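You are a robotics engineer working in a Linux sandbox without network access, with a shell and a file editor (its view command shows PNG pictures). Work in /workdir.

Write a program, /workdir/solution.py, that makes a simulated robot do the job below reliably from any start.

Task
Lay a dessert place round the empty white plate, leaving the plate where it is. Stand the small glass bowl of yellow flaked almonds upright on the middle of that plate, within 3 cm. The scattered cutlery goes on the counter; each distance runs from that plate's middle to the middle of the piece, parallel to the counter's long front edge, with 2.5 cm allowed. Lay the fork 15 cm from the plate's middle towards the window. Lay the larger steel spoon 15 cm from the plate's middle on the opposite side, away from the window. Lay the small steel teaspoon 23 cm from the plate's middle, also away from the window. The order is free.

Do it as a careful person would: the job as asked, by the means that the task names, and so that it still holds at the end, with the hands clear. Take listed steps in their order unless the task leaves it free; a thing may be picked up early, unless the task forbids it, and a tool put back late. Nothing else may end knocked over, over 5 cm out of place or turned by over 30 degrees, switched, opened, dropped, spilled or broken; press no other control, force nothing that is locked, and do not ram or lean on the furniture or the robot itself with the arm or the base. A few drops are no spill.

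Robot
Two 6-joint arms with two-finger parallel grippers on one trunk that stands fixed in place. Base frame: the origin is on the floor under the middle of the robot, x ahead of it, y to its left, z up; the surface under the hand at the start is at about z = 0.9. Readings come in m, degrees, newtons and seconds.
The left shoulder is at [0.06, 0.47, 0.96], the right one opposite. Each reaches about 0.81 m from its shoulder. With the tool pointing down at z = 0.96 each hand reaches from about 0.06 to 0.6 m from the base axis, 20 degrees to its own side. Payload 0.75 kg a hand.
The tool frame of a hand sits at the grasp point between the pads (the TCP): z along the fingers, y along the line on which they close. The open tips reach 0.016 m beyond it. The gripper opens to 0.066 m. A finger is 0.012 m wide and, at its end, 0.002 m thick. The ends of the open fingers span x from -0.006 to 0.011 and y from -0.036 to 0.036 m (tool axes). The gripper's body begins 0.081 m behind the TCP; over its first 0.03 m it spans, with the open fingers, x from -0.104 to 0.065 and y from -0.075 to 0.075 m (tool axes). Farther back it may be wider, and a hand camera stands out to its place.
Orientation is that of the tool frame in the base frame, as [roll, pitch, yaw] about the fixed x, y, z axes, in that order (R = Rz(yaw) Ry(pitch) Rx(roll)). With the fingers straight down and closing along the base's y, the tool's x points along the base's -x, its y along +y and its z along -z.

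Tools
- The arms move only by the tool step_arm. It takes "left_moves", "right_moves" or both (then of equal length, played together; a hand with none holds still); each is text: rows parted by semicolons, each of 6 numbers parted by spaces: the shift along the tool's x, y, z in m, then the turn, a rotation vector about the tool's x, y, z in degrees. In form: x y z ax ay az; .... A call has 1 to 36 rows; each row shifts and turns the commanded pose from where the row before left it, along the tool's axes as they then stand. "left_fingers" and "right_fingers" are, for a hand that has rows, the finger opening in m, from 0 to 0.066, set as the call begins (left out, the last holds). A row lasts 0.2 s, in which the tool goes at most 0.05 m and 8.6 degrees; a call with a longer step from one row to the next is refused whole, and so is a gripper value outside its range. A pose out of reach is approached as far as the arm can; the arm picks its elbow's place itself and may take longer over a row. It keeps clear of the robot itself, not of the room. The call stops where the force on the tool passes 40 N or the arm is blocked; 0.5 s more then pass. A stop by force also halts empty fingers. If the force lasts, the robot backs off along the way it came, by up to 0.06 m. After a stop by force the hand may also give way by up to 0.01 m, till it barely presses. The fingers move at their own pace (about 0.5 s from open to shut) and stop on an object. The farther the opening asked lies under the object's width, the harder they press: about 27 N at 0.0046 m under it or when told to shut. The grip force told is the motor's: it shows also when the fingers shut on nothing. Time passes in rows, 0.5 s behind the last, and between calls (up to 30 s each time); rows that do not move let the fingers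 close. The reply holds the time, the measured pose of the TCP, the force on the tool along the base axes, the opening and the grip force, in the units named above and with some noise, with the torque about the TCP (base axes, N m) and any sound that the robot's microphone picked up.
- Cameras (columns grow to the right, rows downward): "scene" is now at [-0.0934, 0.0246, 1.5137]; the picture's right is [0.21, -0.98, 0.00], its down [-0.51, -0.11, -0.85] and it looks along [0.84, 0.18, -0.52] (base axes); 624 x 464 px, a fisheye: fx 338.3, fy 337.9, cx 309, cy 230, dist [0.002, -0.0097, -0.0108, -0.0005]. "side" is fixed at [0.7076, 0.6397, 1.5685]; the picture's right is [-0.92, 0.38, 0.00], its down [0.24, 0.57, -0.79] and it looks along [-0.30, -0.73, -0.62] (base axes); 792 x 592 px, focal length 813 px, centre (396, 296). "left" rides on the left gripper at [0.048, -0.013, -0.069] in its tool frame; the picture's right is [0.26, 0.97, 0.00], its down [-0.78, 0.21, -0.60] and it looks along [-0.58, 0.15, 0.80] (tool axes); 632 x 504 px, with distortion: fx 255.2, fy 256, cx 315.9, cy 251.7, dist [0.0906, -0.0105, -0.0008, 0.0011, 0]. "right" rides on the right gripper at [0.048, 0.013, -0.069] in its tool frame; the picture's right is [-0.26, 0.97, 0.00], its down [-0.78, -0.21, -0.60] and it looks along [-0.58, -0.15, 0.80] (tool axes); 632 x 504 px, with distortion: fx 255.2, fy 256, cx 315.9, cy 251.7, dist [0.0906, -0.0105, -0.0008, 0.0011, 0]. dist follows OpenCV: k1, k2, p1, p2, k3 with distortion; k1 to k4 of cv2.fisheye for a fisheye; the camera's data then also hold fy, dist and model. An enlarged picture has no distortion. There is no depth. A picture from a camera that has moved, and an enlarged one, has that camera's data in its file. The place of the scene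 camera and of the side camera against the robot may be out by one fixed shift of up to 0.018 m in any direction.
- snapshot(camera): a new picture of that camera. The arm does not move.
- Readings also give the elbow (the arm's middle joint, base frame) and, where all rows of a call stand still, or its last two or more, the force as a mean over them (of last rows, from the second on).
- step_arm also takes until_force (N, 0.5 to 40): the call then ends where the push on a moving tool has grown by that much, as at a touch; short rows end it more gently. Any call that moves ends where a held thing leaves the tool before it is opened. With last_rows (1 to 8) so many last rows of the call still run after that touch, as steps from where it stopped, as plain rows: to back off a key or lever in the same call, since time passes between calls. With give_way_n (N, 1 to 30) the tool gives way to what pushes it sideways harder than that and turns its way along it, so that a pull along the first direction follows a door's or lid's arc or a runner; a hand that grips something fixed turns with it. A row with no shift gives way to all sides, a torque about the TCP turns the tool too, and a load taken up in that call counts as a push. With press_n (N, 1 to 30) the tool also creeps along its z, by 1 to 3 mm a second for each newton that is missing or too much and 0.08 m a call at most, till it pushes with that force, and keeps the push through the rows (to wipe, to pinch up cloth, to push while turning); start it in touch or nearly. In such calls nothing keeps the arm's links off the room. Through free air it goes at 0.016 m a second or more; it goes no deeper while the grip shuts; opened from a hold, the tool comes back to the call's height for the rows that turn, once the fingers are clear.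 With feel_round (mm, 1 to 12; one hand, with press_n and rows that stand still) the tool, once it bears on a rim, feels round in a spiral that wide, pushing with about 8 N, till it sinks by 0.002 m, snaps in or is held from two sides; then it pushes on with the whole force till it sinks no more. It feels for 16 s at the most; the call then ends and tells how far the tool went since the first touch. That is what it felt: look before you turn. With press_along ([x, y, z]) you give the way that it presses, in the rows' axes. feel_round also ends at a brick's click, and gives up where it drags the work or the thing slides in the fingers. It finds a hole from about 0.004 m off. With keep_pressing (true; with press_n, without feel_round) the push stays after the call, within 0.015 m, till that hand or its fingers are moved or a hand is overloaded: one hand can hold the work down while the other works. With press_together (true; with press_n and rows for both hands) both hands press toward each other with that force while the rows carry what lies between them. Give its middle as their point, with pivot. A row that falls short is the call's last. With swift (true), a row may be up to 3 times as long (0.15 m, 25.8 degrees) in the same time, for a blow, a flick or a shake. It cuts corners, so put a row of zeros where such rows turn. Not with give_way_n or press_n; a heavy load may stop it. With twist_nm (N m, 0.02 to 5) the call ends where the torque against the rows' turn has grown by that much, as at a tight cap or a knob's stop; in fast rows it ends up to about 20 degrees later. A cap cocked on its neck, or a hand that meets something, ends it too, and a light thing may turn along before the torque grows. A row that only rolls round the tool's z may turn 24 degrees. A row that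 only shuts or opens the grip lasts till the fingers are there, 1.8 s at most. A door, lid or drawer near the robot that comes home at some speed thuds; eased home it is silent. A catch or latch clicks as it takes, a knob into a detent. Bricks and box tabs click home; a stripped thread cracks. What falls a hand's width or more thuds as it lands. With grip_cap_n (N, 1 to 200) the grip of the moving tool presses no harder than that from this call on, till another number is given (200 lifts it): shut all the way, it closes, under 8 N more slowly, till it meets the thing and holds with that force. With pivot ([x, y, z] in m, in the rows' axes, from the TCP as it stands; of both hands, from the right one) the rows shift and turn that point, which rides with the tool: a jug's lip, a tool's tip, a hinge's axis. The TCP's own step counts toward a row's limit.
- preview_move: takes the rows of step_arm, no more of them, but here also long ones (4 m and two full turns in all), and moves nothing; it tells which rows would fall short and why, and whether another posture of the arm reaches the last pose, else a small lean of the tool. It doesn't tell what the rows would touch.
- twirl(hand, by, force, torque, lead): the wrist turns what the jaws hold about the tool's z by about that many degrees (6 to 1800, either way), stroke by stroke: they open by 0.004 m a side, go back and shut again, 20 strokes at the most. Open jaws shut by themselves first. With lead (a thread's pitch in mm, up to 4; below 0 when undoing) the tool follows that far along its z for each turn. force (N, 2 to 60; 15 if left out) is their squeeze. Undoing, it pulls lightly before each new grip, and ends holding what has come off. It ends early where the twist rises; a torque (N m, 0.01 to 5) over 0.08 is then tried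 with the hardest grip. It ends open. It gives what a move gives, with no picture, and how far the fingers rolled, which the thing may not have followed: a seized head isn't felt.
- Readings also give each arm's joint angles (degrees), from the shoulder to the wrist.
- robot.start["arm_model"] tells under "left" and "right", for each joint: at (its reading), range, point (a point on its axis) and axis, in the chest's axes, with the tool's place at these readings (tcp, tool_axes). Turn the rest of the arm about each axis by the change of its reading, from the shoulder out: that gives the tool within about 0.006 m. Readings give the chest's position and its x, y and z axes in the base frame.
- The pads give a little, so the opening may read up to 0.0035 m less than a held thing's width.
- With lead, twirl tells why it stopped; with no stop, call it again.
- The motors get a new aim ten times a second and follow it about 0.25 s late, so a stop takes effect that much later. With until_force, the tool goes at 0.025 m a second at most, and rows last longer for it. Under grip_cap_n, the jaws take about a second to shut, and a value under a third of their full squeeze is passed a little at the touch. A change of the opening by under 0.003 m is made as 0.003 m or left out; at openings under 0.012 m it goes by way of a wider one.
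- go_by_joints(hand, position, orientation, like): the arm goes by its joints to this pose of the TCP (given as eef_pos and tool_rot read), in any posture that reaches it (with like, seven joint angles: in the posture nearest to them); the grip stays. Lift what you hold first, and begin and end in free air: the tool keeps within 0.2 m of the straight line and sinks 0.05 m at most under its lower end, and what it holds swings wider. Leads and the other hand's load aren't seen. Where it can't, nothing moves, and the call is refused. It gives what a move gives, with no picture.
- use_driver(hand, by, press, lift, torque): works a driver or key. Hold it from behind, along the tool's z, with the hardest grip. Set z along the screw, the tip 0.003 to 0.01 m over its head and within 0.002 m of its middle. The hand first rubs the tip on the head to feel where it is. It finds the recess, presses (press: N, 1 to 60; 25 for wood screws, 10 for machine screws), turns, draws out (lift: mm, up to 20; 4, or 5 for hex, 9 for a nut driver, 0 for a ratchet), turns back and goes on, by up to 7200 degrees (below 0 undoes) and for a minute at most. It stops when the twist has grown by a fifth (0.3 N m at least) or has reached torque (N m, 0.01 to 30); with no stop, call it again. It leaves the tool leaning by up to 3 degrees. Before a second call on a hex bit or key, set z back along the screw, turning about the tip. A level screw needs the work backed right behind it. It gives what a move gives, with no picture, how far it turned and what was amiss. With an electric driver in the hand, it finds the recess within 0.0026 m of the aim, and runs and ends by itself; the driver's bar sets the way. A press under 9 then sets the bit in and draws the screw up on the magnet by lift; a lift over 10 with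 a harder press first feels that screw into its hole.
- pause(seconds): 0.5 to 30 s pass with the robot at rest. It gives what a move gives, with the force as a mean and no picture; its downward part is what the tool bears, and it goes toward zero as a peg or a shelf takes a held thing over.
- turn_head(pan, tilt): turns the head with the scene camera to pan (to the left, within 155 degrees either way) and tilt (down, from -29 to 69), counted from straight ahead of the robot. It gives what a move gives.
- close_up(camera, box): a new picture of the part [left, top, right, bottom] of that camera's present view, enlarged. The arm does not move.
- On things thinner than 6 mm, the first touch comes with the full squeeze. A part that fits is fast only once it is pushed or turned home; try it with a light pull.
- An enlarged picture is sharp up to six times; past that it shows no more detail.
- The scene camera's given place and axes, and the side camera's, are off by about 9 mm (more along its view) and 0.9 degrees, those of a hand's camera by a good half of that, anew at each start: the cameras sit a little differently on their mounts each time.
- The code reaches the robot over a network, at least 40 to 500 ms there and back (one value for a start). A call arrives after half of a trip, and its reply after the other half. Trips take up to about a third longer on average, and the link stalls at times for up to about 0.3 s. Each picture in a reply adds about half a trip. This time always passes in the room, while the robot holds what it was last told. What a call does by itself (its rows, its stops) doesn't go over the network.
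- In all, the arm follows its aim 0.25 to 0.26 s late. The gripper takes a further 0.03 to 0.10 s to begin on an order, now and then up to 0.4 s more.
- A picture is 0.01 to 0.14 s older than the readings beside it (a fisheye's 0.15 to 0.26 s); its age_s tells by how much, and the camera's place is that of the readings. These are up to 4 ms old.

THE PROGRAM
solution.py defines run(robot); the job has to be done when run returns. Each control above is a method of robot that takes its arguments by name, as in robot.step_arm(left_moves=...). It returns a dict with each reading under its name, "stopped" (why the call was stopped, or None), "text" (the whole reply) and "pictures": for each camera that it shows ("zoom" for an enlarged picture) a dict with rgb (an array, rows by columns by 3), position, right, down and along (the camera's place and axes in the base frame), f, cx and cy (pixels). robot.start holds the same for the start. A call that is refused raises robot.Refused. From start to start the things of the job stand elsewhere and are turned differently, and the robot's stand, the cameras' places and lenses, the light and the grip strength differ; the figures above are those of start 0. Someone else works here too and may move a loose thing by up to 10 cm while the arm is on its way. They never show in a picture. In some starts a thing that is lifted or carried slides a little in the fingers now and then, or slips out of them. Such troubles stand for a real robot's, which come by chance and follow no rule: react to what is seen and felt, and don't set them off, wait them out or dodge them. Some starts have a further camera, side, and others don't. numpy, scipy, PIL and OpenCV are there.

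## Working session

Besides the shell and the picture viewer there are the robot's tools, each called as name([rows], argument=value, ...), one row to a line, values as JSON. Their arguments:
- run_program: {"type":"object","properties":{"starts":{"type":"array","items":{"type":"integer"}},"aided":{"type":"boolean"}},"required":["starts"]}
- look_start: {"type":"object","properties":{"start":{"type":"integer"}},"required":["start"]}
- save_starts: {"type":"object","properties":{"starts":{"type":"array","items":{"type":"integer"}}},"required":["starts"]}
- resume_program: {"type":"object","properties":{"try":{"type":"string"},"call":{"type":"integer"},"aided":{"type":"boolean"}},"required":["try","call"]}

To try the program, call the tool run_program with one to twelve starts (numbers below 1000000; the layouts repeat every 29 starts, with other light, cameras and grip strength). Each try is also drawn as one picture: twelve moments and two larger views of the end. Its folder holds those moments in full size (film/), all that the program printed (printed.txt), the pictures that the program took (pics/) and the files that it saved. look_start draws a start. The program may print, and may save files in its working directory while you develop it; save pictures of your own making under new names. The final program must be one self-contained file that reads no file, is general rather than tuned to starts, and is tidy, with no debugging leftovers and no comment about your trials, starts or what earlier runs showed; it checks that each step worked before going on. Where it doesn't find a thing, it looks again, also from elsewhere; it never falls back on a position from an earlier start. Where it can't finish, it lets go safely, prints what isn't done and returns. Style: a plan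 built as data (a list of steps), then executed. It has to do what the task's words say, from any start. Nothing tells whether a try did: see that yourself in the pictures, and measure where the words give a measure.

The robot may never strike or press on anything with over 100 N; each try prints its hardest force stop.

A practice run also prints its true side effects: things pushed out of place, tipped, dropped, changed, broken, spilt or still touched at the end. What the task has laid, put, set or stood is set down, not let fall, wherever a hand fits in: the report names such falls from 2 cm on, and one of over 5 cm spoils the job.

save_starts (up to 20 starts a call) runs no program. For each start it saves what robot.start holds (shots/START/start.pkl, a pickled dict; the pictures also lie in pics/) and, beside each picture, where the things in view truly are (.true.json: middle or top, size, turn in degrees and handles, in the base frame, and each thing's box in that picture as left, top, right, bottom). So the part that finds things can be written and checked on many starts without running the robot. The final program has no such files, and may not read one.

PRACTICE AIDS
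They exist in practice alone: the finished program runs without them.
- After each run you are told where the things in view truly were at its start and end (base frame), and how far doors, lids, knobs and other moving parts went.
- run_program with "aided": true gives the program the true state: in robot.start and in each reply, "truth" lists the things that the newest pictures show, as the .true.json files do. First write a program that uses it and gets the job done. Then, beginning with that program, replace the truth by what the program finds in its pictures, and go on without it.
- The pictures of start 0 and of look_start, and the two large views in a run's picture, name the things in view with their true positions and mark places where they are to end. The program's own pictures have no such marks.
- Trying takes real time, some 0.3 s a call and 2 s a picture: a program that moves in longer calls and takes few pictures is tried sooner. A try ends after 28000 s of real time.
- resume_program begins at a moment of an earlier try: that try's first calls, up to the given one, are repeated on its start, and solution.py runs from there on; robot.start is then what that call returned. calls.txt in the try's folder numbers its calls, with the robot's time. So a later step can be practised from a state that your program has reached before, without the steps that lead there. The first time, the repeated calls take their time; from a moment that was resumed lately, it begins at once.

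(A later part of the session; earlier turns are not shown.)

```bash
cd /workdir; sed -n 1,520p dev/main.py
```

```text
"""Lay a dessert place round the white plate.

The head camera surveys the counter in enlarged pictures, and the things are found by their outlines.
A plan, a list of transfers, is built from that and carried out, with a new survey after each transfer.
The joint readings are too rough for thin cutlery, so each hand finds its true pose by matching the
counter's speckle in its own camera against the survey, and finds the last millimetres by touch.

Poses are 4 x 4 matrices in the base frame; lengths are in metres and angles in radians.
"""
import itertools
import math
from contextlib import suppress
from dataclasses import dataclass, replace
from functools import cache

import cv2
import numpy as np
from scipy import ndimage, optimize
from scipy.spatial.transform import Rotation

# ---------------------------------------------------------------- geometry

COUNTER_Z = 0.9
UP = np.array([0.0, 0.0, 1.0])


def frame(position=(0, 0, 0), rotation=np.eye(3)):
    pose = np.eye(4)
    pose[:3, :3], pose[:3, 3] = rotation, position
    return pose


def turn(axis, angle):
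    return frame(rotation=Rotation.from_euler(axis, angle).as_matrix())


def lying(xy, yaw=0.0, z=COUNTER_Z):
    return frame((xy[0], xy[1], z)) @ turn("z", yaw)


def shifted(pose, shift):
    return frame(shift) @ pose


def placed(pose, points):
    return points @ pose[:3, :3].T + pose[:3, 3]


def yaw_of(pose):
    return math.atan2(pose[1, 0], pose[0, 0])


def apart(a, b):
    return float(np.linalg.norm(a[:2, 3] - b[:2, 3]))


def wrapped(angle):
    return (angle + math.pi) % (2 * math.pi) - math.pi


def spread(reach, step):
    return np.linspace(-reach, reach, 2 * round(reach / step) + 1)


def unit(vectors):
    return vectors / np.maximum(np.linalg.norm(vectors, axis=-1, keepdims=True), 1e-9)


def from_rotvec(vector):
    return Rotation.from_rotvec(vector).as_matrix()


def to_rotvec(matrix):
    return Rotation.from_matrix(matrix).as_rotvec()


def circle(radius, z):
    angles = np.radians(np.arange(0, 360, 15))
    return np.column_stack([radius * np.cos(angles), radius * np.sin(angles), z + 0 * angles])


# ---------------------------------------------------------------- the job and its things

PLATE_RADIUS, PLATE_RIM, PLATE_WELL = 0.1, 0.019, 0.007
BOWL_RADIUS, BOWL_RIM, BOWL_FLARE = 0.0548, 0.052, math.radians(16)
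ALMONDS_RADIUS, ALMONDS_LEVEL = 0.03, 0.02

# Distance from the plate's middle along the front edge. The window is at the counter's left end (+).
SETTING = {"bowl": 0.0, "fork": 0.15, "spoon": -0.15, "teaspoon": -0.23}
ALLOWED = {"bowl": 0.03, "fork": 0.025, "spoon": 0.025, "teaspoon": 0.025}
MOST_PLANS = 16

# Cutlery outlines: (distance from the handle's end, half width, height over the counter) in mm.
FORK_PROFILE = [(0, 2, 1.5), (5, 6, 1.5), (29, 6.2, 3.8), (54, 5.3, 7), (79, 4, 10), (103, 2.7, 12), (111, 3, 11.8),
                (119, 6, 11), (128, 10, 9.3), (138, 12, 6.4), (148, 12.2, 3.8), (156, 11.5, 3), (163, 11.2, 4.3),
                (173, 11, 9), (195, 10.3, 21.5)]
SPOON_PROFILE = [(0, 2, 1.5), (5, 6, 1.5), (29, 6.4, 2.7), (54, 5.8, 6.4), (79, 4.5, 11), (104, 3.2, 15.5),
                 (119, 2.8, 17), (126, 3.5, 16.3), (129, 9, 16), (135, 14.5, 15.5), (144, 18.3, 15), (155, 19.5, 15),
                 (166, 18.2, 15), (177, 14, 15.3), (185, 8, 15.5), (189, 1, 15.6)]


class Setback(Exception):
    """A step did not go as planned; the counter has to be looked at again."""


class Piece:
    """The outline of a piece of cutlery about its middle, with x pointing from handle to head."""

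    def __init__(self, profile, neck, tines_from=None, scale=1.0):
        table = np.array(profile) * scale / 1000
        self.length = table[-1, 0]
        self.neck = neck * scale / 1000 - self.length / 2
        self.along, self.half_width, self.height = table[:, 0] - self.length / 2, table[:, 1], table[:, 2]
        edges = [np.column_stack([self.along, side * self.half_width, self.height]) for side in (1, -1)]
        if tines_from:
            tines = edges[0][table[:, 0] >= tines_from / 1000]
            edges += [tines * [1, share, 1] for share in (-0.3, 0.3)]
        lines = [resample(edge, 0.002) for edge in edges]
        self.starts, self.ends = np.vstack([line[:-1] for line in lines]), np.vstack([line[1:] for line in lines])
        x, y, _ = (self.starts + self.ends).T / 2
        cuts = [(self.neck - self.length / 2) / 2, self.neck, (self.neck + self.length / 2) / 2]
        self.parts = np.eye(8, dtype=np.float32)[2 * np.digitize(x, cuts) + (y > 0)]

    def height_at(self, along):
        return np.interp(along, self.along, self.height)

    def roll(self, angle, along=0.0):
        """A turn about the piece's length that leaves this place of its handle where it is."""
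        height = self.height_at(along)
        return frame((0, 0, height)) @ turn("x", angle) @ frame((0, 0, -height))


def turned_over(profile):
    """The profile of a piece that has rolled over and rests on the top of its handle."""
    along, half_width, height = np.array(profile, float).T
    slope = np.max((height[1:] - height[0]) / along[1:])
    return np.column_stack([along, half_width, 2 * height[0] + slope * along - height])


def both_faces(profile, **marks):
    return Piece(profile, **marks), Piece(turned_over(profile), **marks)


def resample(line, step):
    run = np.concatenate([[0], np.cumsum(np.linalg.norm(np.diff(line, axis=0), axis=1))])
    at = np.linspace(0, run[-1], round(run[-1] / step) + 1)
    return np.column_stack([np.interp(at, run, column) for column in line.T])


OUTLINES = {"fork": both_faces(FORK_PROFILE, neck=111, tines_from=148),
            "spoon": both_faces(SPOON_PROFILE, neck=126),
            "teaspoon": both_faces(SPOON_PROFILE, neck=126, scale=0.74)}
PIECES = {name: face_up for name, (face_up, _) in OUTLINES.items()}
# A spoon may also rest rocked to either side on its round head.
ROCKS = {"fork": (0.0,), "spoon": (0.0, 0.3, -0.3), "teaspoon": (0.0, 0.3, -0.3)}
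THINGS = ("plate", *SETTING)
BOWL_BODY = np.vstack([circle(BOWL_RADIUS, BOWL_RIM), circle(0.047, 0.025), circle(0.028, 0.0)])

# ---------------------------------------------------------------- pictures


@dataclass
class View:
    """A picture with its camera; the rows of `axes` are the picture's right, down and along."""
    rgb: np.ndarray
    position: np.ndarray
    axes: np.ndarray
    focal: np.ndarray
    centre: np.ndarray
    dist: tuple = ()

    @classmethod
    def of(cls, picture):
        axes = Rotation.from_matrix([picture[key] for key in ("right", "down", "along")]).as_matrix()
        return cls(picture["rgb"], np.array(picture["position"], float), axes,
                   np.array([picture["f"], picture.get("fy", picture["f"])]),
                   np.array([picture["cx"], picture["cy"]]) - 0.5, tuple(picture.get("dist", ())))

    def moved(self, change):
        """The same picture from a camera shifted by change[:3] and turned by change[3:]."""
        return replace(self, position=self.position + change[:3], axes=self.axes @ from_rotvec(change[3:]).T)

    def pixels(self, points):
        local = (points - self.position) @ self.axes.T
        uv = np.clip(local[..., :2] / np.maximum(local[..., 2:], 1e-4), -2, 2)
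        if self.dist:
            k1, k2, p1, p2, _ = self.dist
            u, v = np.moveaxis(uv, -1, 0)
            r2 = np.minimum(u * u + v * v, 4)
            gain = 1 + k1 * r2 + k2 * r2 * r2
            uv = np.stack([u * gain + 2 * p1 * u * v + p2 * (r2 + 2 * u * u),
                           v * gain + 2 * p2 * u * v + p1 * (r2 + 2 * v * v)], -1)
        return uv * self.focal + self.centre

    def on_counter(self, pixels):
        """The points of the counter at these pixels of an undistorted picture."""
        rays = (pixels - self.centre) / self.focal @ self.axes[:2] + self.axes[2]
        return self.position + rays * (COUNTER_Z - self.position[2]) / rays[..., 2:]

    def colours(self, points):
        return cv2.remap(self.rgb, self.pixels(points).astype(np.float32), None, cv2.INTER_LINEAR)

    def without(self, points):
        """The picture with the body that these points span blacked out."""
        outline = cv2.convexHull(self.pixels(points).round().astype(np.int32))
        return replace(self, rgb=cv2.fillConvexPoly(self.rgb.copy(), outline, 0))


def stitch(tiles):
    """Blend enlarged pictures from one camera pose into a single view."""
    focal = np.mean([tile.focal for tile in tiles], axis=0)
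    corners = np.array([(corner - tile.centre) / tile.focal
                        for tile in tiles for corner in (0, np.array(tile.rgb.shape[1::-1]))])
    centre = -corners.min(0) * focal
    width, height = np.ceil(np.ptp(corners, axis=0) * focal).astype(int)
    rgb, weight = np.zeros((height, width, 3), np.uint8), np.zeros((height, width), np.float32)
    for tile in tiles:
        scale = focal / tile.focal
        warp = np.column_stack([np.diag(scale), centre - tile.centre * scale])
        inside = np.pad(np.ones(np.subtract(tile.rgb.shape[:2], 4), np.uint8), 2)
        ramp = cv2.warpAffine(cv2.distanceTransform(inside, cv2.DIST_L1, 3), warp, (width, height))
        rgb = cv2.blendLinear(rgb, cv2.warpAffine(tile.rgb, warp, (width, height), flags=cv2.INTER_CUBIC), weight, ramp)
        weight += ramp
    return replace(tiles[0], rgb=rgb, focal=focal, centre=centre)


def blur(image, sigma):
    return cv2.GaussianBlur(image, (0, 0), sigma)


def shrink(image, factor):
    return cv2.resize(image, None, fx=1 / factor, fy=1 / factor, interpolation=cv2.INTER_AREA)


def wide_blur(image, sigma):
    return cv2.resize(blur(shrink(image, 8), sigma / 8), image.shape[1::-1])


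def correlate(image, kernel):
    return cv2.filter2D(image, -1, kernel, borderType=cv2.BORDER_CONSTANT)


def peaks(scores, spacing, least, most):
    found = np.argwhere((scores == ndimage.maximum_filter(scores, spacing)) & (scores > least))
    return sorted(map(tuple, found), key=lambda cell: -scores[cell])[:most]


class Chart:
    """A view laid flat on the level z, over a box (low corner, high corner); rows run along x."""

    def __init__(self, view, box, cell, z=COUNTER_Z):
        self.view, self.low, self.cell, self.z = view, np.array(box[0], float), cell, z
        counts = np.round((box[1] - self.low) / cell).astype(int)
        self.x, self.y = np.ix_(*(low + cell * np.arange(count) for low, count in zip(self.low, counts)))
        rgb = np.vstack([view.colours(np.dstack(np.broadcast_arrays(strip, self.y, z)))
                         for strip in np.array_split(self.x, 16)])
        self.seen = cv2.erode(rgb.any(2).astype(np.uint8), np.ones((9, 9))) > 0
        self.shade = np.log(rgb.mean(2, dtype=np.float32) + 12)

    def place(self, cells):
        xy = self.low + np.asarray(cells) * self.cell
        return np.concatenate([xy, np.full(xy.shape[:-1] + (1,), self.z)], -1)

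    def cells(self, points):
        """Where points of any height show in the chart."""
        eye = self.view.position
        flat = eye[:2] + (points[..., :2] - eye[:2]) * (eye[2] - self.z) / (eye[2] - points[..., 2:])
        return (flat - self.low) / self.cell

    def behind(self, front, depth):
        """The cells that lie more than this depth behind the counter's front edge."""
        return (self.x - front[0, 3]) * front[0, 0] - depth > (front[1, 3] - self.y) * front[1, 0]

    def speckle(self):
        band = blur(self.shade, 0.001 / self.cell) - blur(self.shade, 0.004 / self.cell)
        return self.seen * band / np.sqrt(blur(band * band, 0.006 / self.cell) + 0.02 ** 2)


def box_round(point, reach):
    return point[:2] - reach, point[:2] + reach


# ---------------------------------------------------------------- where the cameras truly are

HAND_DOUBT = np.array([0.008] * 3 + [0.07] * 3)
HEAD_DOUBT = np.array([0.012] * 3 + [0.015] * 3)
FEWEST_MATCHES = 22
TIP_REACH = 0.016
# The end of a finger as its hand's camera sees it: corners in the tool frame, with y counted from the pad.
FINGER_OUTLINE = np.array([(0.0128, 0.0127, -0.0053), (0.0094, 0, TIP_REACH), (-0.0009, 0, TIP_REACH),
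                           (-0.0091, 0.0022, -0.0075)])
FINGERS_FIT = 0.75


@dataclass
class Sighting:
    score: float
    pose: np.ndarray


def best_of(sightings):
    return max(sightings, key=lambda sighting: sighting.score, default=None)


def find_mount(view, opening):
    """The shift that puts the dark fingers where a picture shows them; the view's pose is in the tool frame."""
    line = resample(FINGER_OUTLINE + [0, opening / 2, 0], 0.0012)
    outlines = np.array([line, line[::-1] * [1, -1, 1]])
    runs = unit(np.diff(view.pixels(outlines), axis=1)).reshape(-1, 2)
    outward = np.column_stack([-runs[:, 1], runs[:, 0]])
    points = (outlines[:, 1:] + outlines[:, :-1]).reshape(-1, 3) / 2
    shade, best = np.log(view.rgb.mean(2, dtype=np.float32) + 12), np.zeros(3)
    for reach, step, sigma in ((0.0144, 0.0012, 2.0), (0.0016, 0.0002, 1.0)):
        shifts = best + np.array(list(itertools.product(spread(reach, step), repeat=3))) * [1, 1, 2.5] @ view.axes
        slope = np.dstack([cv2.Sobel(blur(shade, sigma), -1, *order) for order in ((1, 0), (0, 1))])
        slope /= np.sqrt((slope ** 2).sum(2, keepdims=True) + 0.15 ** 2)
        at = np.vstack([np.float32(view.pixels(points - some[:, None])) for some in np.array_split(shifts, 16)])
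        scores = (cv2.remap(slope, at, None, cv2.INTER_LINEAR) * outward).sum(2).mean(1)
        best = shifts[scores.argmax()]
    return Sighting(scores.max(), frame(best))


def match_speckle(view, survey, doubt):
    """Pixels of a hand's view and the points of the surveyed counter that they show, or None."""
    cell, half = 0.001, 16
    span, reach = float(np.clip(2.2 * (view.position[2] - COUNTER_Z), 0.15, 0.32)), round(doubt / cell)
    chart = Chart(view, box_round(view.position, span), cell)
    mine = chart.speckle()
    known = Chart(survey, box_round(view.position, span + reach * cell), cell).speckle()
    here, there = [], []
    for i, j in itertools.product(range(half, len(mine) - half, round(span / cell / 15)), repeat=2):
        patch = mine[i - half:i + half + 1, j - half:j + half + 1]
        if not patch.all() or patch.std() < 0.5:
            continue
        window = known[i - half:i + half + 2 * reach + 1, j - half:j + half + 2 * reach + 1]
        fit = cv2.matchTemplate(window, patch, cv2.TM_CCORR) / patch.size / patch.std()
        a, b = np.unravel_index(fit.argmax(), fit.shape)
        if fit[a, b] > 0.4 and 0 < a < fit.shape[0] - 1 and 0 < b < fit.shape[1] - 1:
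            here.append((i, j))
            there.append((i + a - reach + summit(*fit[a - 1:a + 2, b]), j + b - reach + summit(*fit[a, b - 1:b + 2])))
    if len(here) < 8:
        return None
    here, there = np.array(here, float), np.array(there, float)
    agreeing = cv2.findHomography(here, there, cv2.RANSAC, 1.5, maxIters=4000)[1].ravel() > 0
    if agreeing.sum() < 8:
        return None
    return view.pixels(chart.place(here[agreeing])), chart.place(there[agreeing])


def summit(before, top, after):
    """The offset of a parabola's top from the middle one of three samples."""
    return 0.5 * (after - before) / max(2 * top - before - after, 1e-9)


def locate(view, survey, guess=np.zeros(6)):
    """The change that brings a hand's camera to its true pose, and the matches that show it, or None."""
    change = guess
    for doubt in (0.05, 0.012, 0.005):
        match = match_speckle(view.moved(change), survey, doubt)
        if match is None:
            return None
        pixels, points = match
        change = optimize.least_squares(
            lambda c: np.append(view.moved(c).pixels(points) - pixels, c / HAND_DOUBT),
            change, loss="soft_l1", x_scale=HAND_DOUBT).x
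    misfit = np.linalg.norm(view.moved(change).pixels(points) - pixels, axis=1)
    if len(pixels) < FEWEST_MATCHES or np.median(misfit) > 1.2:
        return None
    return change, pixels, points


def head_error(survey, hand_views):
    """The change of the head camera's pose that makes the counter look the same from the hands."""
    fixes = [(view, *fix) for view in hand_views if (fix := locate(view, survey))]

    def misfit(changes):
        head, *hands = changes.reshape(-1, 6)
        parts = [head / HEAD_DOUBT]
        for change, (view, _, pixels, points) in zip(hands, fixes):
            points = survey.moved(head).on_counter(survey.pixels(points))
            parts += [change / HAND_DOUBT, (view.moved(change).pixels(points) - pixels).ravel()]
        return np.concatenate(parts)

    first = np.concatenate([np.zeros(6), *(fix[1] for fix in fixes)])
    return optimize.least_squares(misfit, first, x_scale="jac").x[:6]


# ---------------------------------------------------------------- finding the things

PIECE_FIT, PLATE_FIT, BOWL_FIT = 0.44, 0.4, 0.3
FAINT_PIECE_FIT = 0.35      # steel that is as bright as the counter round it
CLOSE_PIECE_FIT, CLOSE_RING_FIT = 0.3, 0.2      # enough for a thing that is seen where it is expected
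SURVEY_BOX = ((0.15, -0.7), (0.87, 0.57))
FARTHEST_PIECE = 0.76


def edge_directions(shade):
    """For the finest detail of a picture: (cos, sin) of twice its direction times its energy, and that energy."""
    fine = blur(shade, 0.4)
    fine -= 0.8 * blur(fine, 1.2)
    dx, dy = cv2.Sobel(fine, -1, 0, 1), cv2.Sobel(fine, -1, 1, 0)
    return np.dstack([blur(dy * dy - dx * dx, 1.0), blur(-2 * dx * dy, 1.0)]), blur(dx * dx + dy * dy, 1.0)


class Edges(Chart):
    """A chart of the sharp edges: `field` holds (cos, sin) of twice their direction, weighted up to 1."""

    def __init__(self, view, box, z=COUNTER_Z):
        super().__init__(view, box, 0.0005, z)
        self.field, energy = edge_directions(self.shade)
        usual = np.exp(wide_blur(np.log(energy + 1e-4), 24))
        self.field *= (self.seen / (energy + usual))[..., None]
        self.field -= wide_blur(self.field, 48)
        self.field *= self.seen[..., None]

    def agreement(self, starts, ends, shifts):
        """How well an edge runs along each short line (columns) under each shift (rows)."""
        a, b = self.cells(starts), self.cells(ends)
        at = np.float32((a + b) / 2) + np.float32(self.cells(starts[0] + shifts) - a[0])[:, None]
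        field = cv2.remap(self.field, np.ascontiguousarray(at[..., ::-1]), None, cv2.INTER_LINEAR)
        double = np.float32(2 * np.arctan2(*(b - a).T[::-1]))
        return field[..., 0] * np.cos(double) + field[..., 1] * np.sin(double)

    def front_edge(self):
        """A pose on the counter's front edge with y along it: the innermost of the long straight lines."""
        line = np.outer(spread(0.42, 0.004), [0, 1, 0])
        depths, yaws = np.arange(0.16, 0.45, 0.001), spread(0.2, 0.002)
        fits = []
        for yaw in yaws:
            pose = lying((0, 0), yaw)
            points = placed(pose, line)
            fits.append(self.agreement(points[:-1], points[1:], np.outer(depths, pose[:3, 0])).mean(1))
        best = np.argmax((np.maximum(fits, 0) ** 3).sum(1))
        if fits[best].max() < 0.25:
            return None
        return lying((0, 0), yaws[best]) @ frame((depths[fits[best] > 0.3 * fits[best].max()].max(), 0, 0))

    def bars(self, allowed):
        """Poses of narrow straight strips of edges, which may be handles."""
        cell = 4 * self.cell
        field = shrink(self.field * allowed[..., None], 4)
        x, y = np.meshgrid(spread(0.044, cell), spread(0.044, cell), indexing="ij")
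        best, best_yaw = np.zeros((2, *field.shape[:2]))
        for yaw in np.radians(np.arange(0, 180, 3)):
            along, across = x * math.cos(yaw) + y * math.sin(yaw), y * math.cos(yaw) - x * math.sin(yaw)
            strip = (np.abs(along) < 0.045) * np.clip((0.006 - np.abs(across)) / cell, 0, 1)
            fit = correlate(field @ np.float32([math.cos(2 * yaw), math.sin(2 * yaw)]), strip / strip.sum())
            best, best_yaw = np.maximum(fit, best), np.where(fit > best, yaw, best_yaw)
        return [lying(self.place(4 * np.array(at) + 1.5), best_yaw[at]) for at in peaks(best, 15, 0.1, 50)]

    def fit_piece(self, piece, pose, slide, side, swing, step):
        """The best fit of a piece's outline near a pose. Each part of it that is in view has to agree."""
        shifts = placed(turn("z", yaw_of(pose)),
                        np.array([(x, y, 0) for x in spread(slide, 1.5 * step) for y in spread(side, step)]))
        at = np.float32(self.cells(placed(pose, piece.starts)))[None, :, ::-1]
        in_view = piece.parts * cv2.remap(np.uint8(self.seen), at.copy(), None, cv2.INTER_NEAREST).T
        in_view = in_view[:, in_view.sum(0) > 0.4 * piece.parts.sum(0)]
        if in_view.shape[1] < 6:
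            return Sighting(0, pose)
        fits = []
        for angle in spread(swing, step / (0.4 * piece.length)):
            turned = frame(pose[:3, 3]) @ turn("z", angle) @ frame(rotation=pose[:3, :3])
            each = self.agreement(placed(turned, piece.starts), placed(turned, piece.ends), shifts)
            scores = np.exp(np.log(np.maximum(each @ in_view / in_view.sum(0), 0) + 0.03).mean(1))
            fits.append(Sighting(scores.max(), shifted(turned, shifts[scores.argmax()])))
        return best_of(fits)

    def settle_piece(self, name, pose):
        """The exact fit from a rough one. Another way of lying is taken only where it fits clearly better."""
        face_up, face_down = OUTLINES[name]
        rock = math.asin(pose[2, 1])
        ways = [(face_up, rock), (face_down, 0.0), *((face_up, other) for other in ROCKS[name] if abs(other - rock) > 0.1)]
        fits = []
        for piece, angle in ways:
            near = self.fit_piece(piece, pose @ face_up.roll(angle - rock), 0.03, 0.005, 0.07, 0.001)
            fits.append(self.fit_piece(piece, near.pose, 0.0015, 0.001, 0.015, 0.0004))
        return best_of(fits) if best_of(fits).score > 1.08 * fits[0].score else fits[0]

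    def piece_on_bar(self, piece, bar):
        """A rough fit of a piece whose arched handle shows as this bar, either way round."""
        eye, fits = self.view.position, []
        marks = np.array([-0.4 * piece.length, piece.neck - 0.1 * piece.length])
        nearer = 1 - piece.height_at(marks) / (eye[2] - COUNTER_Z)
        for way in (1, -1):
            shown = bar[:3, 3] + np.outer(marks - marks.mean(), way * bar[:3, 0])
            near, far = eye + (shown - eye) * nearer[:, None]
            pose = lying((near + far) / 2, math.atan2(*(far - near)[1::-1])) @ frame((-marks.mean(), 0, 0))
            fits.append(self.fit_piece(piece, pose, 0.045, 0.006, 0.11, 0.002))
        return best_of(fits)

    def candidates(self, name, bars):
        """The possible fits of a piece on these bars."""
        rough = (best_of(self.piece_on_bar(piece, bar) for piece in OUTLINES[name]) for bar in bars)
        fits = (self.settle_piece(name, fit.pose) for fit in sorted(rough, key=lambda fit: -fit.score)[:10])
        return [fit for fit in fits if fit.score > FAINT_PIECE_FIT]

    def rings(self, radius, least):
        """Circles of about this radius on the chart's level, as (score, middle)."""
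        cell, field, best = 2 * self.cell, shrink(self.field, 2), 0
        x, y = np.meshgrid(*[spread(round(1.1 * radius, 3), cell)] * 2, indexing="ij")
        double = 2 * np.arctan2(y, x)
        for size in radius * np.linspace(0.97, 1.03, 7):
            ring = np.clip(1.2 - np.abs(np.hypot(x, y) - size) / cell, 0, 1)
            fit = correlate(field[..., 0], ring * np.cos(double)) + correlate(field[..., 1], ring * np.sin(double))
            best = np.maximum(best, fit / -float(ring.sum()))
        return [(best[at], self.place(2 * np.array(at) + 0.5)) for at in peaks(best, 21, least, 12)]


def disc_colours(view, middle, inner, outer):
    """Hue (0 to 180), saturation and value (0 to 255) of a flat ring."""
    radius, angle = np.meshgrid(np.linspace(inner, outer, 12), np.radians(np.arange(0, 360, 4)))
    points = middle + np.dstack([radius * np.cos(angle), radius * np.sin(angle), 0 * radius])
    return np.moveaxis(cv2.cvtColor(view.colours(points), cv2.COLOR_RGB2HSV), -1, 0)


def almond_share(view, foot):
    hue, saturation, value = disc_colours(view, foot + ALMONDS_LEVEL * UP, 0, ALMONDS_RADIUS)
    return np.mean((hue > 14) & (hue < 38) & (saturation > 70) & (value > 50))
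```

```bash
cd /workdir; sed -n 520,900p dev/main.py
```

```text
def find_plate(view, box):
    """A round rim of the plate's size with plain white inside it."""
    found = []
    for score, middle in Edges(view, box, COUNTER_Z + PLATE_RIM).rings(PLATE_RADIUS, PLATE_FIT):
        _, saturation, value = disc_colours(view, middle, 0.065, 0.092)
        plain = np.abs(np.diff(np.log(value + 12.0), axis=0)) < 0.06
        white = np.mean(plain & ((saturation < 100) & (value > 0.5 * np.percentile(value, 80)))[1:])
        if white > 0.5:
            found.append(Sighting(score * white, lying(middle)))
    return best_of(found)


def find_bowl(view, box, foot_z, least=BOWL_FIT):
    """A round rim of the bowl's size with yellow under it, for a bowl that stands on the level foot_z."""
    found = []
    for score, middle in Edges(view, box, foot_z + BOWL_RIM).rings(BOWL_RADIUS, least):
        pose = lying(middle, z=foot_z)
        if almond_share(view, pose[:3, 3]) > 0.5:
            found.append(Sighting(score, pose))
    return best_of(found)


def find_cutlery(edges, front, known):
    """The fits of the pieces that are not yet known, chosen to explain the most outline and none of it twice."""
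    bars = edges.bars(edges.behind(front, 0.002) & (edges.x < FARTHEST_PIECE))
    missing, taken = [name for name in PIECES if name not in known], [known[name] for name in PIECES if name in known]
    best, most = {}, 0
    for choice in itertools.product(*([None, *edges.candidates(name, bars)] for name in missing)):
        fits = {name: fit for name, fit in zip(missing, choice) if fit}
        explained = sum(fit.score * PIECES[name].length for name, fit in fits.items())
        pairs = itertools.combinations(taken + [fit.pose for fit in fits.values()], 2)
        if explained > most and not any(same_outline(*pair) for pair in pairs):
            best, most = fits, explained
    return best


def same_outline(a, b):
    along, across, _ = np.abs((np.linalg.inv(a) @ b)[:3, 3])
    return along < 0.1 and across < 0.015 and abs(a[:3, 0] @ b[:3, 0]) > 0.95


def find_things(view, box, front, known, least=PIECE_FIT):
    """`known` (poses by name) together with the things that this view adds to it."""
    found = dict(known)
    if "plate" not in found and (plate := find_plate(view, box)):
        found["plate"] = plate.pose
    if "bowl" not in found:
        bowl = find_bowl(view, box, COUNTER_Z)
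        if "plate" in found and (not bowl or apart(bowl.pose, found["plate"]) < PLATE_RADIUS):
            bowl = find_bowl(view, box_round(found["plate"][:3, 3], 0.16), COUNTER_Z + PLATE_WELL)
        if bowl:
            found["bowl"] = bowl.pose
    if not found.keys() >= PIECES.keys():
        pieces = find_cutlery(Edges(view, box), front, found)
        found.update({name: fit.pose for name, fit in pieces.items() if fit.score > least})
    return found


def find_near(view, name, pose):
    """The pose of a thing if the view shows it within a few centimetres of `pose`, or None."""
    box = box_round(pose[:3, 3], 0.14)
    if name == "bowl":
        bowl = find_bowl(view, box, pose[2, 3], CLOSE_RING_FIT)
        return lying(bowl.pose[:2, 3], yaw_of(pose), pose[2, 3]) if bowl and apart(bowl.pose, pose) < 0.03 else None
    edges = Edges(view, box)
    fit = edges.settle_piece(name, edges.fit_piece(PIECES[name], pose, 0.021, 0.016, 0.2, 0.0015).pose)
    return fit.pose if fit.score > CLOSE_PIECE_FIT else None


# ---------------------------------------------------------------- the arms

OPEN = 0.066
FINGERS_DOWN = turn("y", math.pi)
TOUCH_FORCE = 11.5
GENTLE_SQUEEZE, FULL_SQUEEZE = 12, 200
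# How far the wrist stays short of a straight arm, where the joints' friction reads as a large force.
STRETCH_EASY, STRETCH_PLANNED, STRETCH_MOST = 0.075, 0.018, 0.008
PARKED = {"left": frame((0.28, 0.44, 1.16)) @ turn("z", math.radians(-35)) @ FINGERS_DOWN,
          "right": frame((0.28, -0.47, 1.16)) @ turn("z", math.radians(25)) @ FINGERS_DOWN}


class Arm:
    """One arm: its reach, its commanded pose (`aim`) and the error of its readings as last seen."""

    def __init__(self, robot, side):
        self.robot, self.side, self.reading = robot, side, robot.start
        model = robot.start["arm_model"][side]
        shoulder, elbow, wrist = (np.array(model["point"][joint]) for joint in (1, 3, 5))
        self.shoulder = shoulder + robot.start["chest position"]
        self.upper, self.fore, self.hand = (np.linalg.norm(link) for link in
                                            (elbow - shoulder, wrist - elbow, model["tcp"] - wrist))
        self.aim = self.read_pose()
        self.shift_error, self.turn_error = np.zeros(3), np.eye(3)
        self.mount = Sighting(FINGERS_FIT, frame())

    def read_pose(self):
        rotation = Rotation.from_euler("xyz", self.reading[f"{self.side}_tool_rot"], degrees=True)
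        return frame(self.reading[f"{self.side}_eef_pos"], rotation.as_matrix())

    def pose(self):
        read = self.read_pose()
        return frame(read[:3, 3] + self.shift_error, self.turn_error @ read[:3, :3])

    def opening(self):
        return self.reading[f"{self.side}_gripper_width"]

    def holds_something(self):
        return 0.0004 < self.opening() < 0.016

    def wrist(self, poses):
        return poses[..., :3, 3] - self.hand * poses[..., :3, 2] - self.shoulder

    def strain(self, poses):
        """The cost of holding each pose: it grows as the arm straightens, and is infinite out of range."""
        wrist = self.wrist(poses)
        distance = np.linalg.norm(wrist, axis=-1)
        sideways = unit(np.cross(UP, wrist))
        droop = np.arccos(np.clip((self.fore ** 2 + distance ** 2 - self.upper ** 2) / (2 * self.fore * distance), -1, 1))
        forearm = np.cos(droop)[..., None] * unit(wrist) + np.sin(droop)[..., None] * np.cross(sideways, unit(wrist))
        bend = np.degrees(np.arccos(np.sum(forearm * poses[..., :3, 2], -1)))
        hinge = unit(np.cross(forearm, poses[..., :3, 2]))
        roll = np.degrees(np.arccos(np.clip(np.sum(hinge * poses[..., :3, 1], -1), -1, 1)))
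        slack = self.upper + self.fore - distance
        possible = (slack > STRETCH_PLANNED) & (distance > 0.2) & (bend > 25) & (bend < 118) & (roll < 150)
        return np.where(possible, (np.maximum(0.05 - slack, 0) / 0.018) ** 2 + (roll / 200) ** 2, np.inf)

    def within_reach(self, pose):
        """The pose, leant a little and then drawn in if the wrist would be out of reach."""
        most = self.upper + self.fore - STRETCH_MOST
        for _ in range(12):
            wrist = self.wrist(pose)
            if np.linalg.norm(wrist) <= most:
                return pose
            lean = from_rotvec(math.radians(0.5) * unit(np.cross(pose[:3, 2], wrist)))
            pose = frame(pose[:3, 3], lean @ pose[:3, :3])
        wrist = self.wrist(pose)
        excess = np.linalg.norm(wrist[:2]) - math.sqrt(most ** 2 - wrist[2] ** 2)
        return shifted(pose, -max(excess, 0) * unit(wrist * [1, 1, 0]))

    def between(self, start, end, shares):
        """Poses on the straight way from start to end, rolling the way round that the wrist allows."""
        ends = []
        for pose in (start, end):
            lean = unit(np.cross(-UP, pose[:3, 2])) * math.acos(np.clip(-pose[2, 2], -1, 1))
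            heading = math.atan2(*(pose[:3, 3] - self.shoulder)[1::-1])
            yaw = yaw_of(from_rotvec(-lean) @ pose[:3, :3] @ FINGERS_DOWN[:3, :3])
            ends.append(np.array([*pose[:3, 3], *lean, heading + wrapped(yaw - heading)]))
        mixes = ends[0] + np.outer(shares, ends[1] - ends[0])
        return [frame(mix[:3], from_rotvec(mix[3:6])) @ turn("z", mix[6]) @ FINGERS_DOWN for mix in mixes]

    def way(self, start, end, pace):
        """Waypoints about `pace` apart, closer at both ends for a gentle start and stop."""
        way = self.between(start, end, np.linspace(0, 1, 9))
        angle = sum(np.linalg.norm(to_rotvec(a[:3, :3].T @ b[:3, :3])) for a, b in zip(way, way[1:]))
        count = max(math.ceil(np.linalg.norm(end[:3, 3] - start[:3, 3]) / pace), math.ceil(math.degrees(angle) / 4.5), 2)
        shares = np.arange(1, count + 1) / count
        return self.between(start, end, shares * shares * (3 - 2 * shares))

    def command(self, aims, fingers=None, **grip):
        """Play commanded poses, one a row; a stop on the way is a setback."""
        if fingers is not None:
            grip[f"{self.side}_fingers"] = fingers
        for first in range(0, len(aims), 36):
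            batch = [self.aim, *aims[first:first + 36]]
            steps = [np.linalg.inv(a) @ b for a, b in zip(batch, batch[1:])]
            rows = [[*step[:3, 3], *np.degrees(to_rotvec(step[:3, :3]))] for step in steps]
            moves = "; ".join(" ".join(f"{value:.5f}" for value in row) for row in rows)
            try:
                self.reading = self.robot.step_arm(**{f"{self.side}_moves": moves}, **grip)
            except self.robot.Refused as refusal:
                raise Setback(f"a move of the {self.side} arm was refused: {refusal}") from refusal
            self.aim = batch[-1]
            if self.reading["stopped"]:
                self.aim = self.read_pose()
                raise Setback(f"the {self.side} arm stopped: {self.reading['stopped']}")

    def follow(self, way, fingers=None):
        """Take the true hand along waypoints: the aim keeps its present offset from it."""
        now = self.pose()
        shift, rotation = self.aim[:3, 3] - now[:3, 3], now[:3, :3].T @ self.aim[:3, :3]
        self.command([self.within_reach(frame(pose[:3, 3] + shift, pose[:3, :3] @ rotation)) for pose in way], fingers)

    def go(self, target, pace=0.028, fingers=None):
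        self.follow(self.way(self.pose(), target, pace), fingers)

    def settle(self, target, tolerance):
        """Go to a nearby target, and again while the joints' friction leaves the hand short of it."""
        for _ in range(4):
            if np.linalg.norm(self.pose()[:3, 3] - target[:3, 3]) > tolerance:
                self.go(target, 0.008)

    def nudge(self, shift, lean=np.zeros(3)):
        count = max(math.ceil(np.linalg.norm(shift) / 0.012), 1)
        position, rotation = self.aim[:3, 3], self.aim[:3, :3]
        self.command([self.within_reach(frame(position + share * shift, from_rotvec(share * lean) @ rotation))
                      for share in np.arange(1, count + 1) / count])

    def grip(self, squeeze):
        self.command([self.aim] * 6, 0.0, grip_cap_n=squeeze)

    def release(self, opening):
        self.command([self.aim] * 3, opening, grip_cap_n=FULL_SQUEEZE)

    def rise(self, height):
        """Go up by a height, making up for what friction swallows. A long arm swings up from the shoulder."""
        goal, outward = self.pose()[2, 3] + height, (self.aim[:3, 3] - self.shoulder) * [1, 1, 0]
        is_long = np.linalg.norm(self.wrist(self.aim)) > self.upper + self.fore - STRETCH_EASY
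        swing = is_long * np.cross(outward, UP) / (outward @ outward)
        for _ in range(3):
            missing = goal - self.pose()[2, 3]
            if missing > 0.004:
                self.nudge(missing * UP, missing * swing)

    def sink_to_touch(self, lowest):
        """Go down towards the point `lowest` in small steps till the hand stalls against a force, then ease off.

        Gives the height at which it touched, or None.
        """
        step, drag, force = 0.003, 0.0, 0.0
        for _ in range(30):
            ahead = lowest - self.pose()[:3, 3]
            if ahead[2] > 0:
                break
            self.nudge(np.append(np.clip(0.5 * ahead[:2], -0.0015, 0.0015) * (force < 0.7 * TOUCH_FORCE), -step))
            sunk, force = lowest[2] - ahead[2] - self.pose()[2, 3], self.reading[f"{self.side}_ft_force"][2]
            if sunk > 0.8 * step:
                drag = force
            elif sunk < 0.45 * step and force > max(TOUCH_FORCE, drag + 3):
                self.nudge(0.005 * UP)
                return self.pose()[2, 3]
        return None

    def snapshot(self):
        """A picture from the hand, set right for the way in which its camera sits on the mount."""
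        view, tool = View.of(self.robot.snapshot(camera=self.side)["pictures"][self.side]), self.read_pose()
        if self.mount.score < 0.93 and self.opening() > OPEN - 0.002:
            own = replace(view, position=placed(np.linalg.inv(tool), view.position), axes=view.axes @ tool[:3, :3])
            self.mount = best_of([self.mount, find_mount(own, self.opening())])
        return replace(view, position=view.position + tool[:3, :3] @ self.mount.pose[:3, 3])

    def look(self, survey, bowl=None):
        """The hand's picture at its true pose, which the counter shows wherever no glass bends the view."""
        view = self.snapshot()
        lever = self.read_pose()[:3, 3] - view.position
        change = np.append(self.shift_error + lever - self.turn_error @ lever, to_rotvec(self.turn_error))
        clear = view if bowl is None else replace(view, rgb=view.moved(change).without(placed(bowl, BOWL_BODY)).rgb)
        if fix := locate(clear, survey, change) or locate(clear, survey):
            change = fix[0]
            self.turn_error = from_rotvec(change[3:])
            self.shift_error = change[:3] + self.turn_error @ lever - lever
        return view.moved(change)

    def park(self):
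        self.shift_error, self.turn_error = np.zeros(3), np.eye(3)
        parked, now = PARKED[self.side], self.pose()
        if np.abs(now - parked).max() < 0.04 and np.linalg.norm(now[:3, 3] - parked[:3, 3]) < 0.025:
            return
        if now[2, 3] < SAFE_Z - 0.02:
            self.rise(SAFE_Z - now[2, 3])
        self.go(parked, fingers=OPEN)


# ---------------------------------------------------------------- planning

SAFE_Z = COUNTER_Z + 0.14
CLUTTER_TOP = COUNTER_Z + 0.09
MOST_ASKEW = math.radians(20)
GRIP_SPOTS = (0.07, 0.16)       # how far behind its middle a piece may be pinched, as a share of its length
EASY = 2.0       # the cost of a transfer that needs no search for a better way
RELAY_SPOTS = [(x, y) for x in np.arange(0.34, 0.63, 0.035) for y in spread(0.21, 0.035)]


@dataclass
class Holds:
    """Poses of the tool in a thing's own frame, such that it can be taken by any one and laid by any other."""
    poses: np.ndarray
    opening: float
    cost: float
    taking_costs: np.ndarray
    laying_costs: np.ndarray


@dataclass
class Transfer:
    """One step of the plan. `grasp` and `release` are the tool's poses in the thing's own frame."""
    thing: str
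    arm: Arm
    opening: float
    source: np.ndarray
    grasp: np.ndarray
    goal: np.ndarray
    release: np.ndarray
    cost: float


def cutlery_holds(piece):
    """Pinches on the handle's edges. From taking to laying, the hand only rolls about the piece's length."""
    rolls = np.radians([0, 7, -7, 14, -14, 21, -21])
    pitches = np.radians([0, 10, 18, 25, 31, 36, -10, -20, -30])
    for opening, back, pitch, flip in itertools.product((0.034, 0.021), GRIP_SPOTS, pitches, (0, 1)):
        along = -back * piece.length
        hold = turn("y", -pitch) @ turn("z", flip * math.pi) @ FINGERS_DOWN
        tip = placed(hold, FINGER_OUTLINE[1:3])
        lowest = tip[:, 2].min()
        rise = lowest + piece.height_at(along) - tip[:, 2].mean()
        hold = shifted(hold, (along - tip[:, 0].mean() + rise * math.tan(pitch), 0, -lowest))
        poses = np.array([piece.roll(roll, along) @ hold for roll in rolls])
        cost = 100 * (0.034 - opening) + 8 * (back - GRIP_SPOTS[0]) + 2 * pitch ** 2 + 0.6 * flip
        yield Holds(poses, opening, cost, 40 * rolls ** 2, 12 * rolls ** 2)


def bowl_holds():
    """Pinches on the wall. From taking to laying, only the place round the rim differs."""
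    azimuths = np.radians(np.arange(0, 360, 10))
    for lean, tip, flip in itertools.product(np.radians([0, 12, -12, 24, -24, 34, -34]), np.radians([0, 5, 10]), (0, 1)):
        hold = (frame((0, BOWL_RADIUS - 0.003, BOWL_RIM - 0.005)) @ turn("x", -BOWL_FLARE - tip)
                @ turn("y", lean) @ turn("z", flip * math.pi) @ FINGERS_DOWN @ frame((-0.003, 0, 0)))
        poses = np.array([turn("z", azimuth) @ hold for azimuth in azimuths])
        yield Holds(poses, 0.04, 3 * lean ** 2 + 20 * tip ** 2, 0 * azimuths, 0 * azimuths)


HOLDS = {"bowl": list(bowl_holds()), **{name: list(cutlery_holds(piece)) for name, piece in PIECES.items()}}


@cache
def hand_points(opening):
    """Points on the fingers, the camera and the gripper's body, in the tool frame."""
    fingers = [(x * depth, side * (opening / 2 + bulk), z) for side in (1, -1) for x in (1, -1)
               for depth, bulk, z in ((0.004, 0.002, TIP_REACH), (0.008, 0.01, -0.005), (0.013, 0.02, -0.03),
                                      (0.02, 0.035, -0.06))]
    camera = [(x, y, -0.06) for x in (0.035, 0.06) for y in (-0.025, 0.025)]
    body = [(x, y, z) for x in (-0.104, -0.05, 0.01, 0.065) for y in (-0.075, -0.025, 0.025, 0.075)
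            for z in (-0.081, -0.111)]
    return np.array(fingers), np.array(camera + body)


def posts(name, pose):
    """A thing as upright cylinders: rows of (x, y, radius, top)."""
    if name in PIECES:
        piece = PIECES[name]
        along = np.linspace(-0.47, 0.47, 14) * piece.length
        middles = placed(pose, np.outer(along, [1, 0, 0]))
        radii = np.interp(along, piece.along, piece.half_width) + 0.002
        return np.column_stack([middles[:, :2], radii, middles[:, 2] + piece.height_at(along) + 0.002])
    radius, height = (PLATE_RADIUS, PLATE_RIM) if name == "plate" else (BOWL_RADIUS, BOWL_RIM)
    return np.array([[*pose[:2, 3], radius, pose[2, 3] + height + 0.001]])


def posts_without(places, *names):
    return np.vstack([posts(name, pose) for name, pose in places.items() if name not in names])


def gaps(points, obstacles):
    """The level distance of each point (rows) from each cylinder (columns)."""
    return np.linalg.norm(points[:, None, :2] - obstacles[:, :2], axis=-1) - obstacles[:, 2]


def hand_fits(tool, opening, obstacles):
    fingers, body = (placed(tool, points) for points in hand_points(opening))
    return body[:, 2].min() > COUNTER_Z + 0.012 and all(
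        np.maximum(gaps(points, obstacles), points[:, 2:] - obstacles[:, 3]).min() > margin
        for points, margin in ((fingers, 0.003), (body, 0.012)))


def on_plate(pose):
    return pose[2, 3] > COUNTER_Z + PLATE_WELL / 2


def room_for(name, pose, places, margin):
    """Whether a thing would lie clear of the others at this pose. The bowl may stand on the plate."""
    own = posts(name, pose)
    others = posts_without(places, name, *(["plate"] if on_plate(pose) else []))
    return (gaps(own, others) - own[:, 2:3]).min() > margin


def goals_for(places, front):
    """Where each thing belongs; the cutlery lies square to the front edge, handles to the front."""
    plate = lying(places["plate"][:2, 3], yaw_of(front))
    return {name: plate @ frame((0, distance, PLATE_WELL if name == "bowl" else 0)) for name, distance in SETTING.items()}
```

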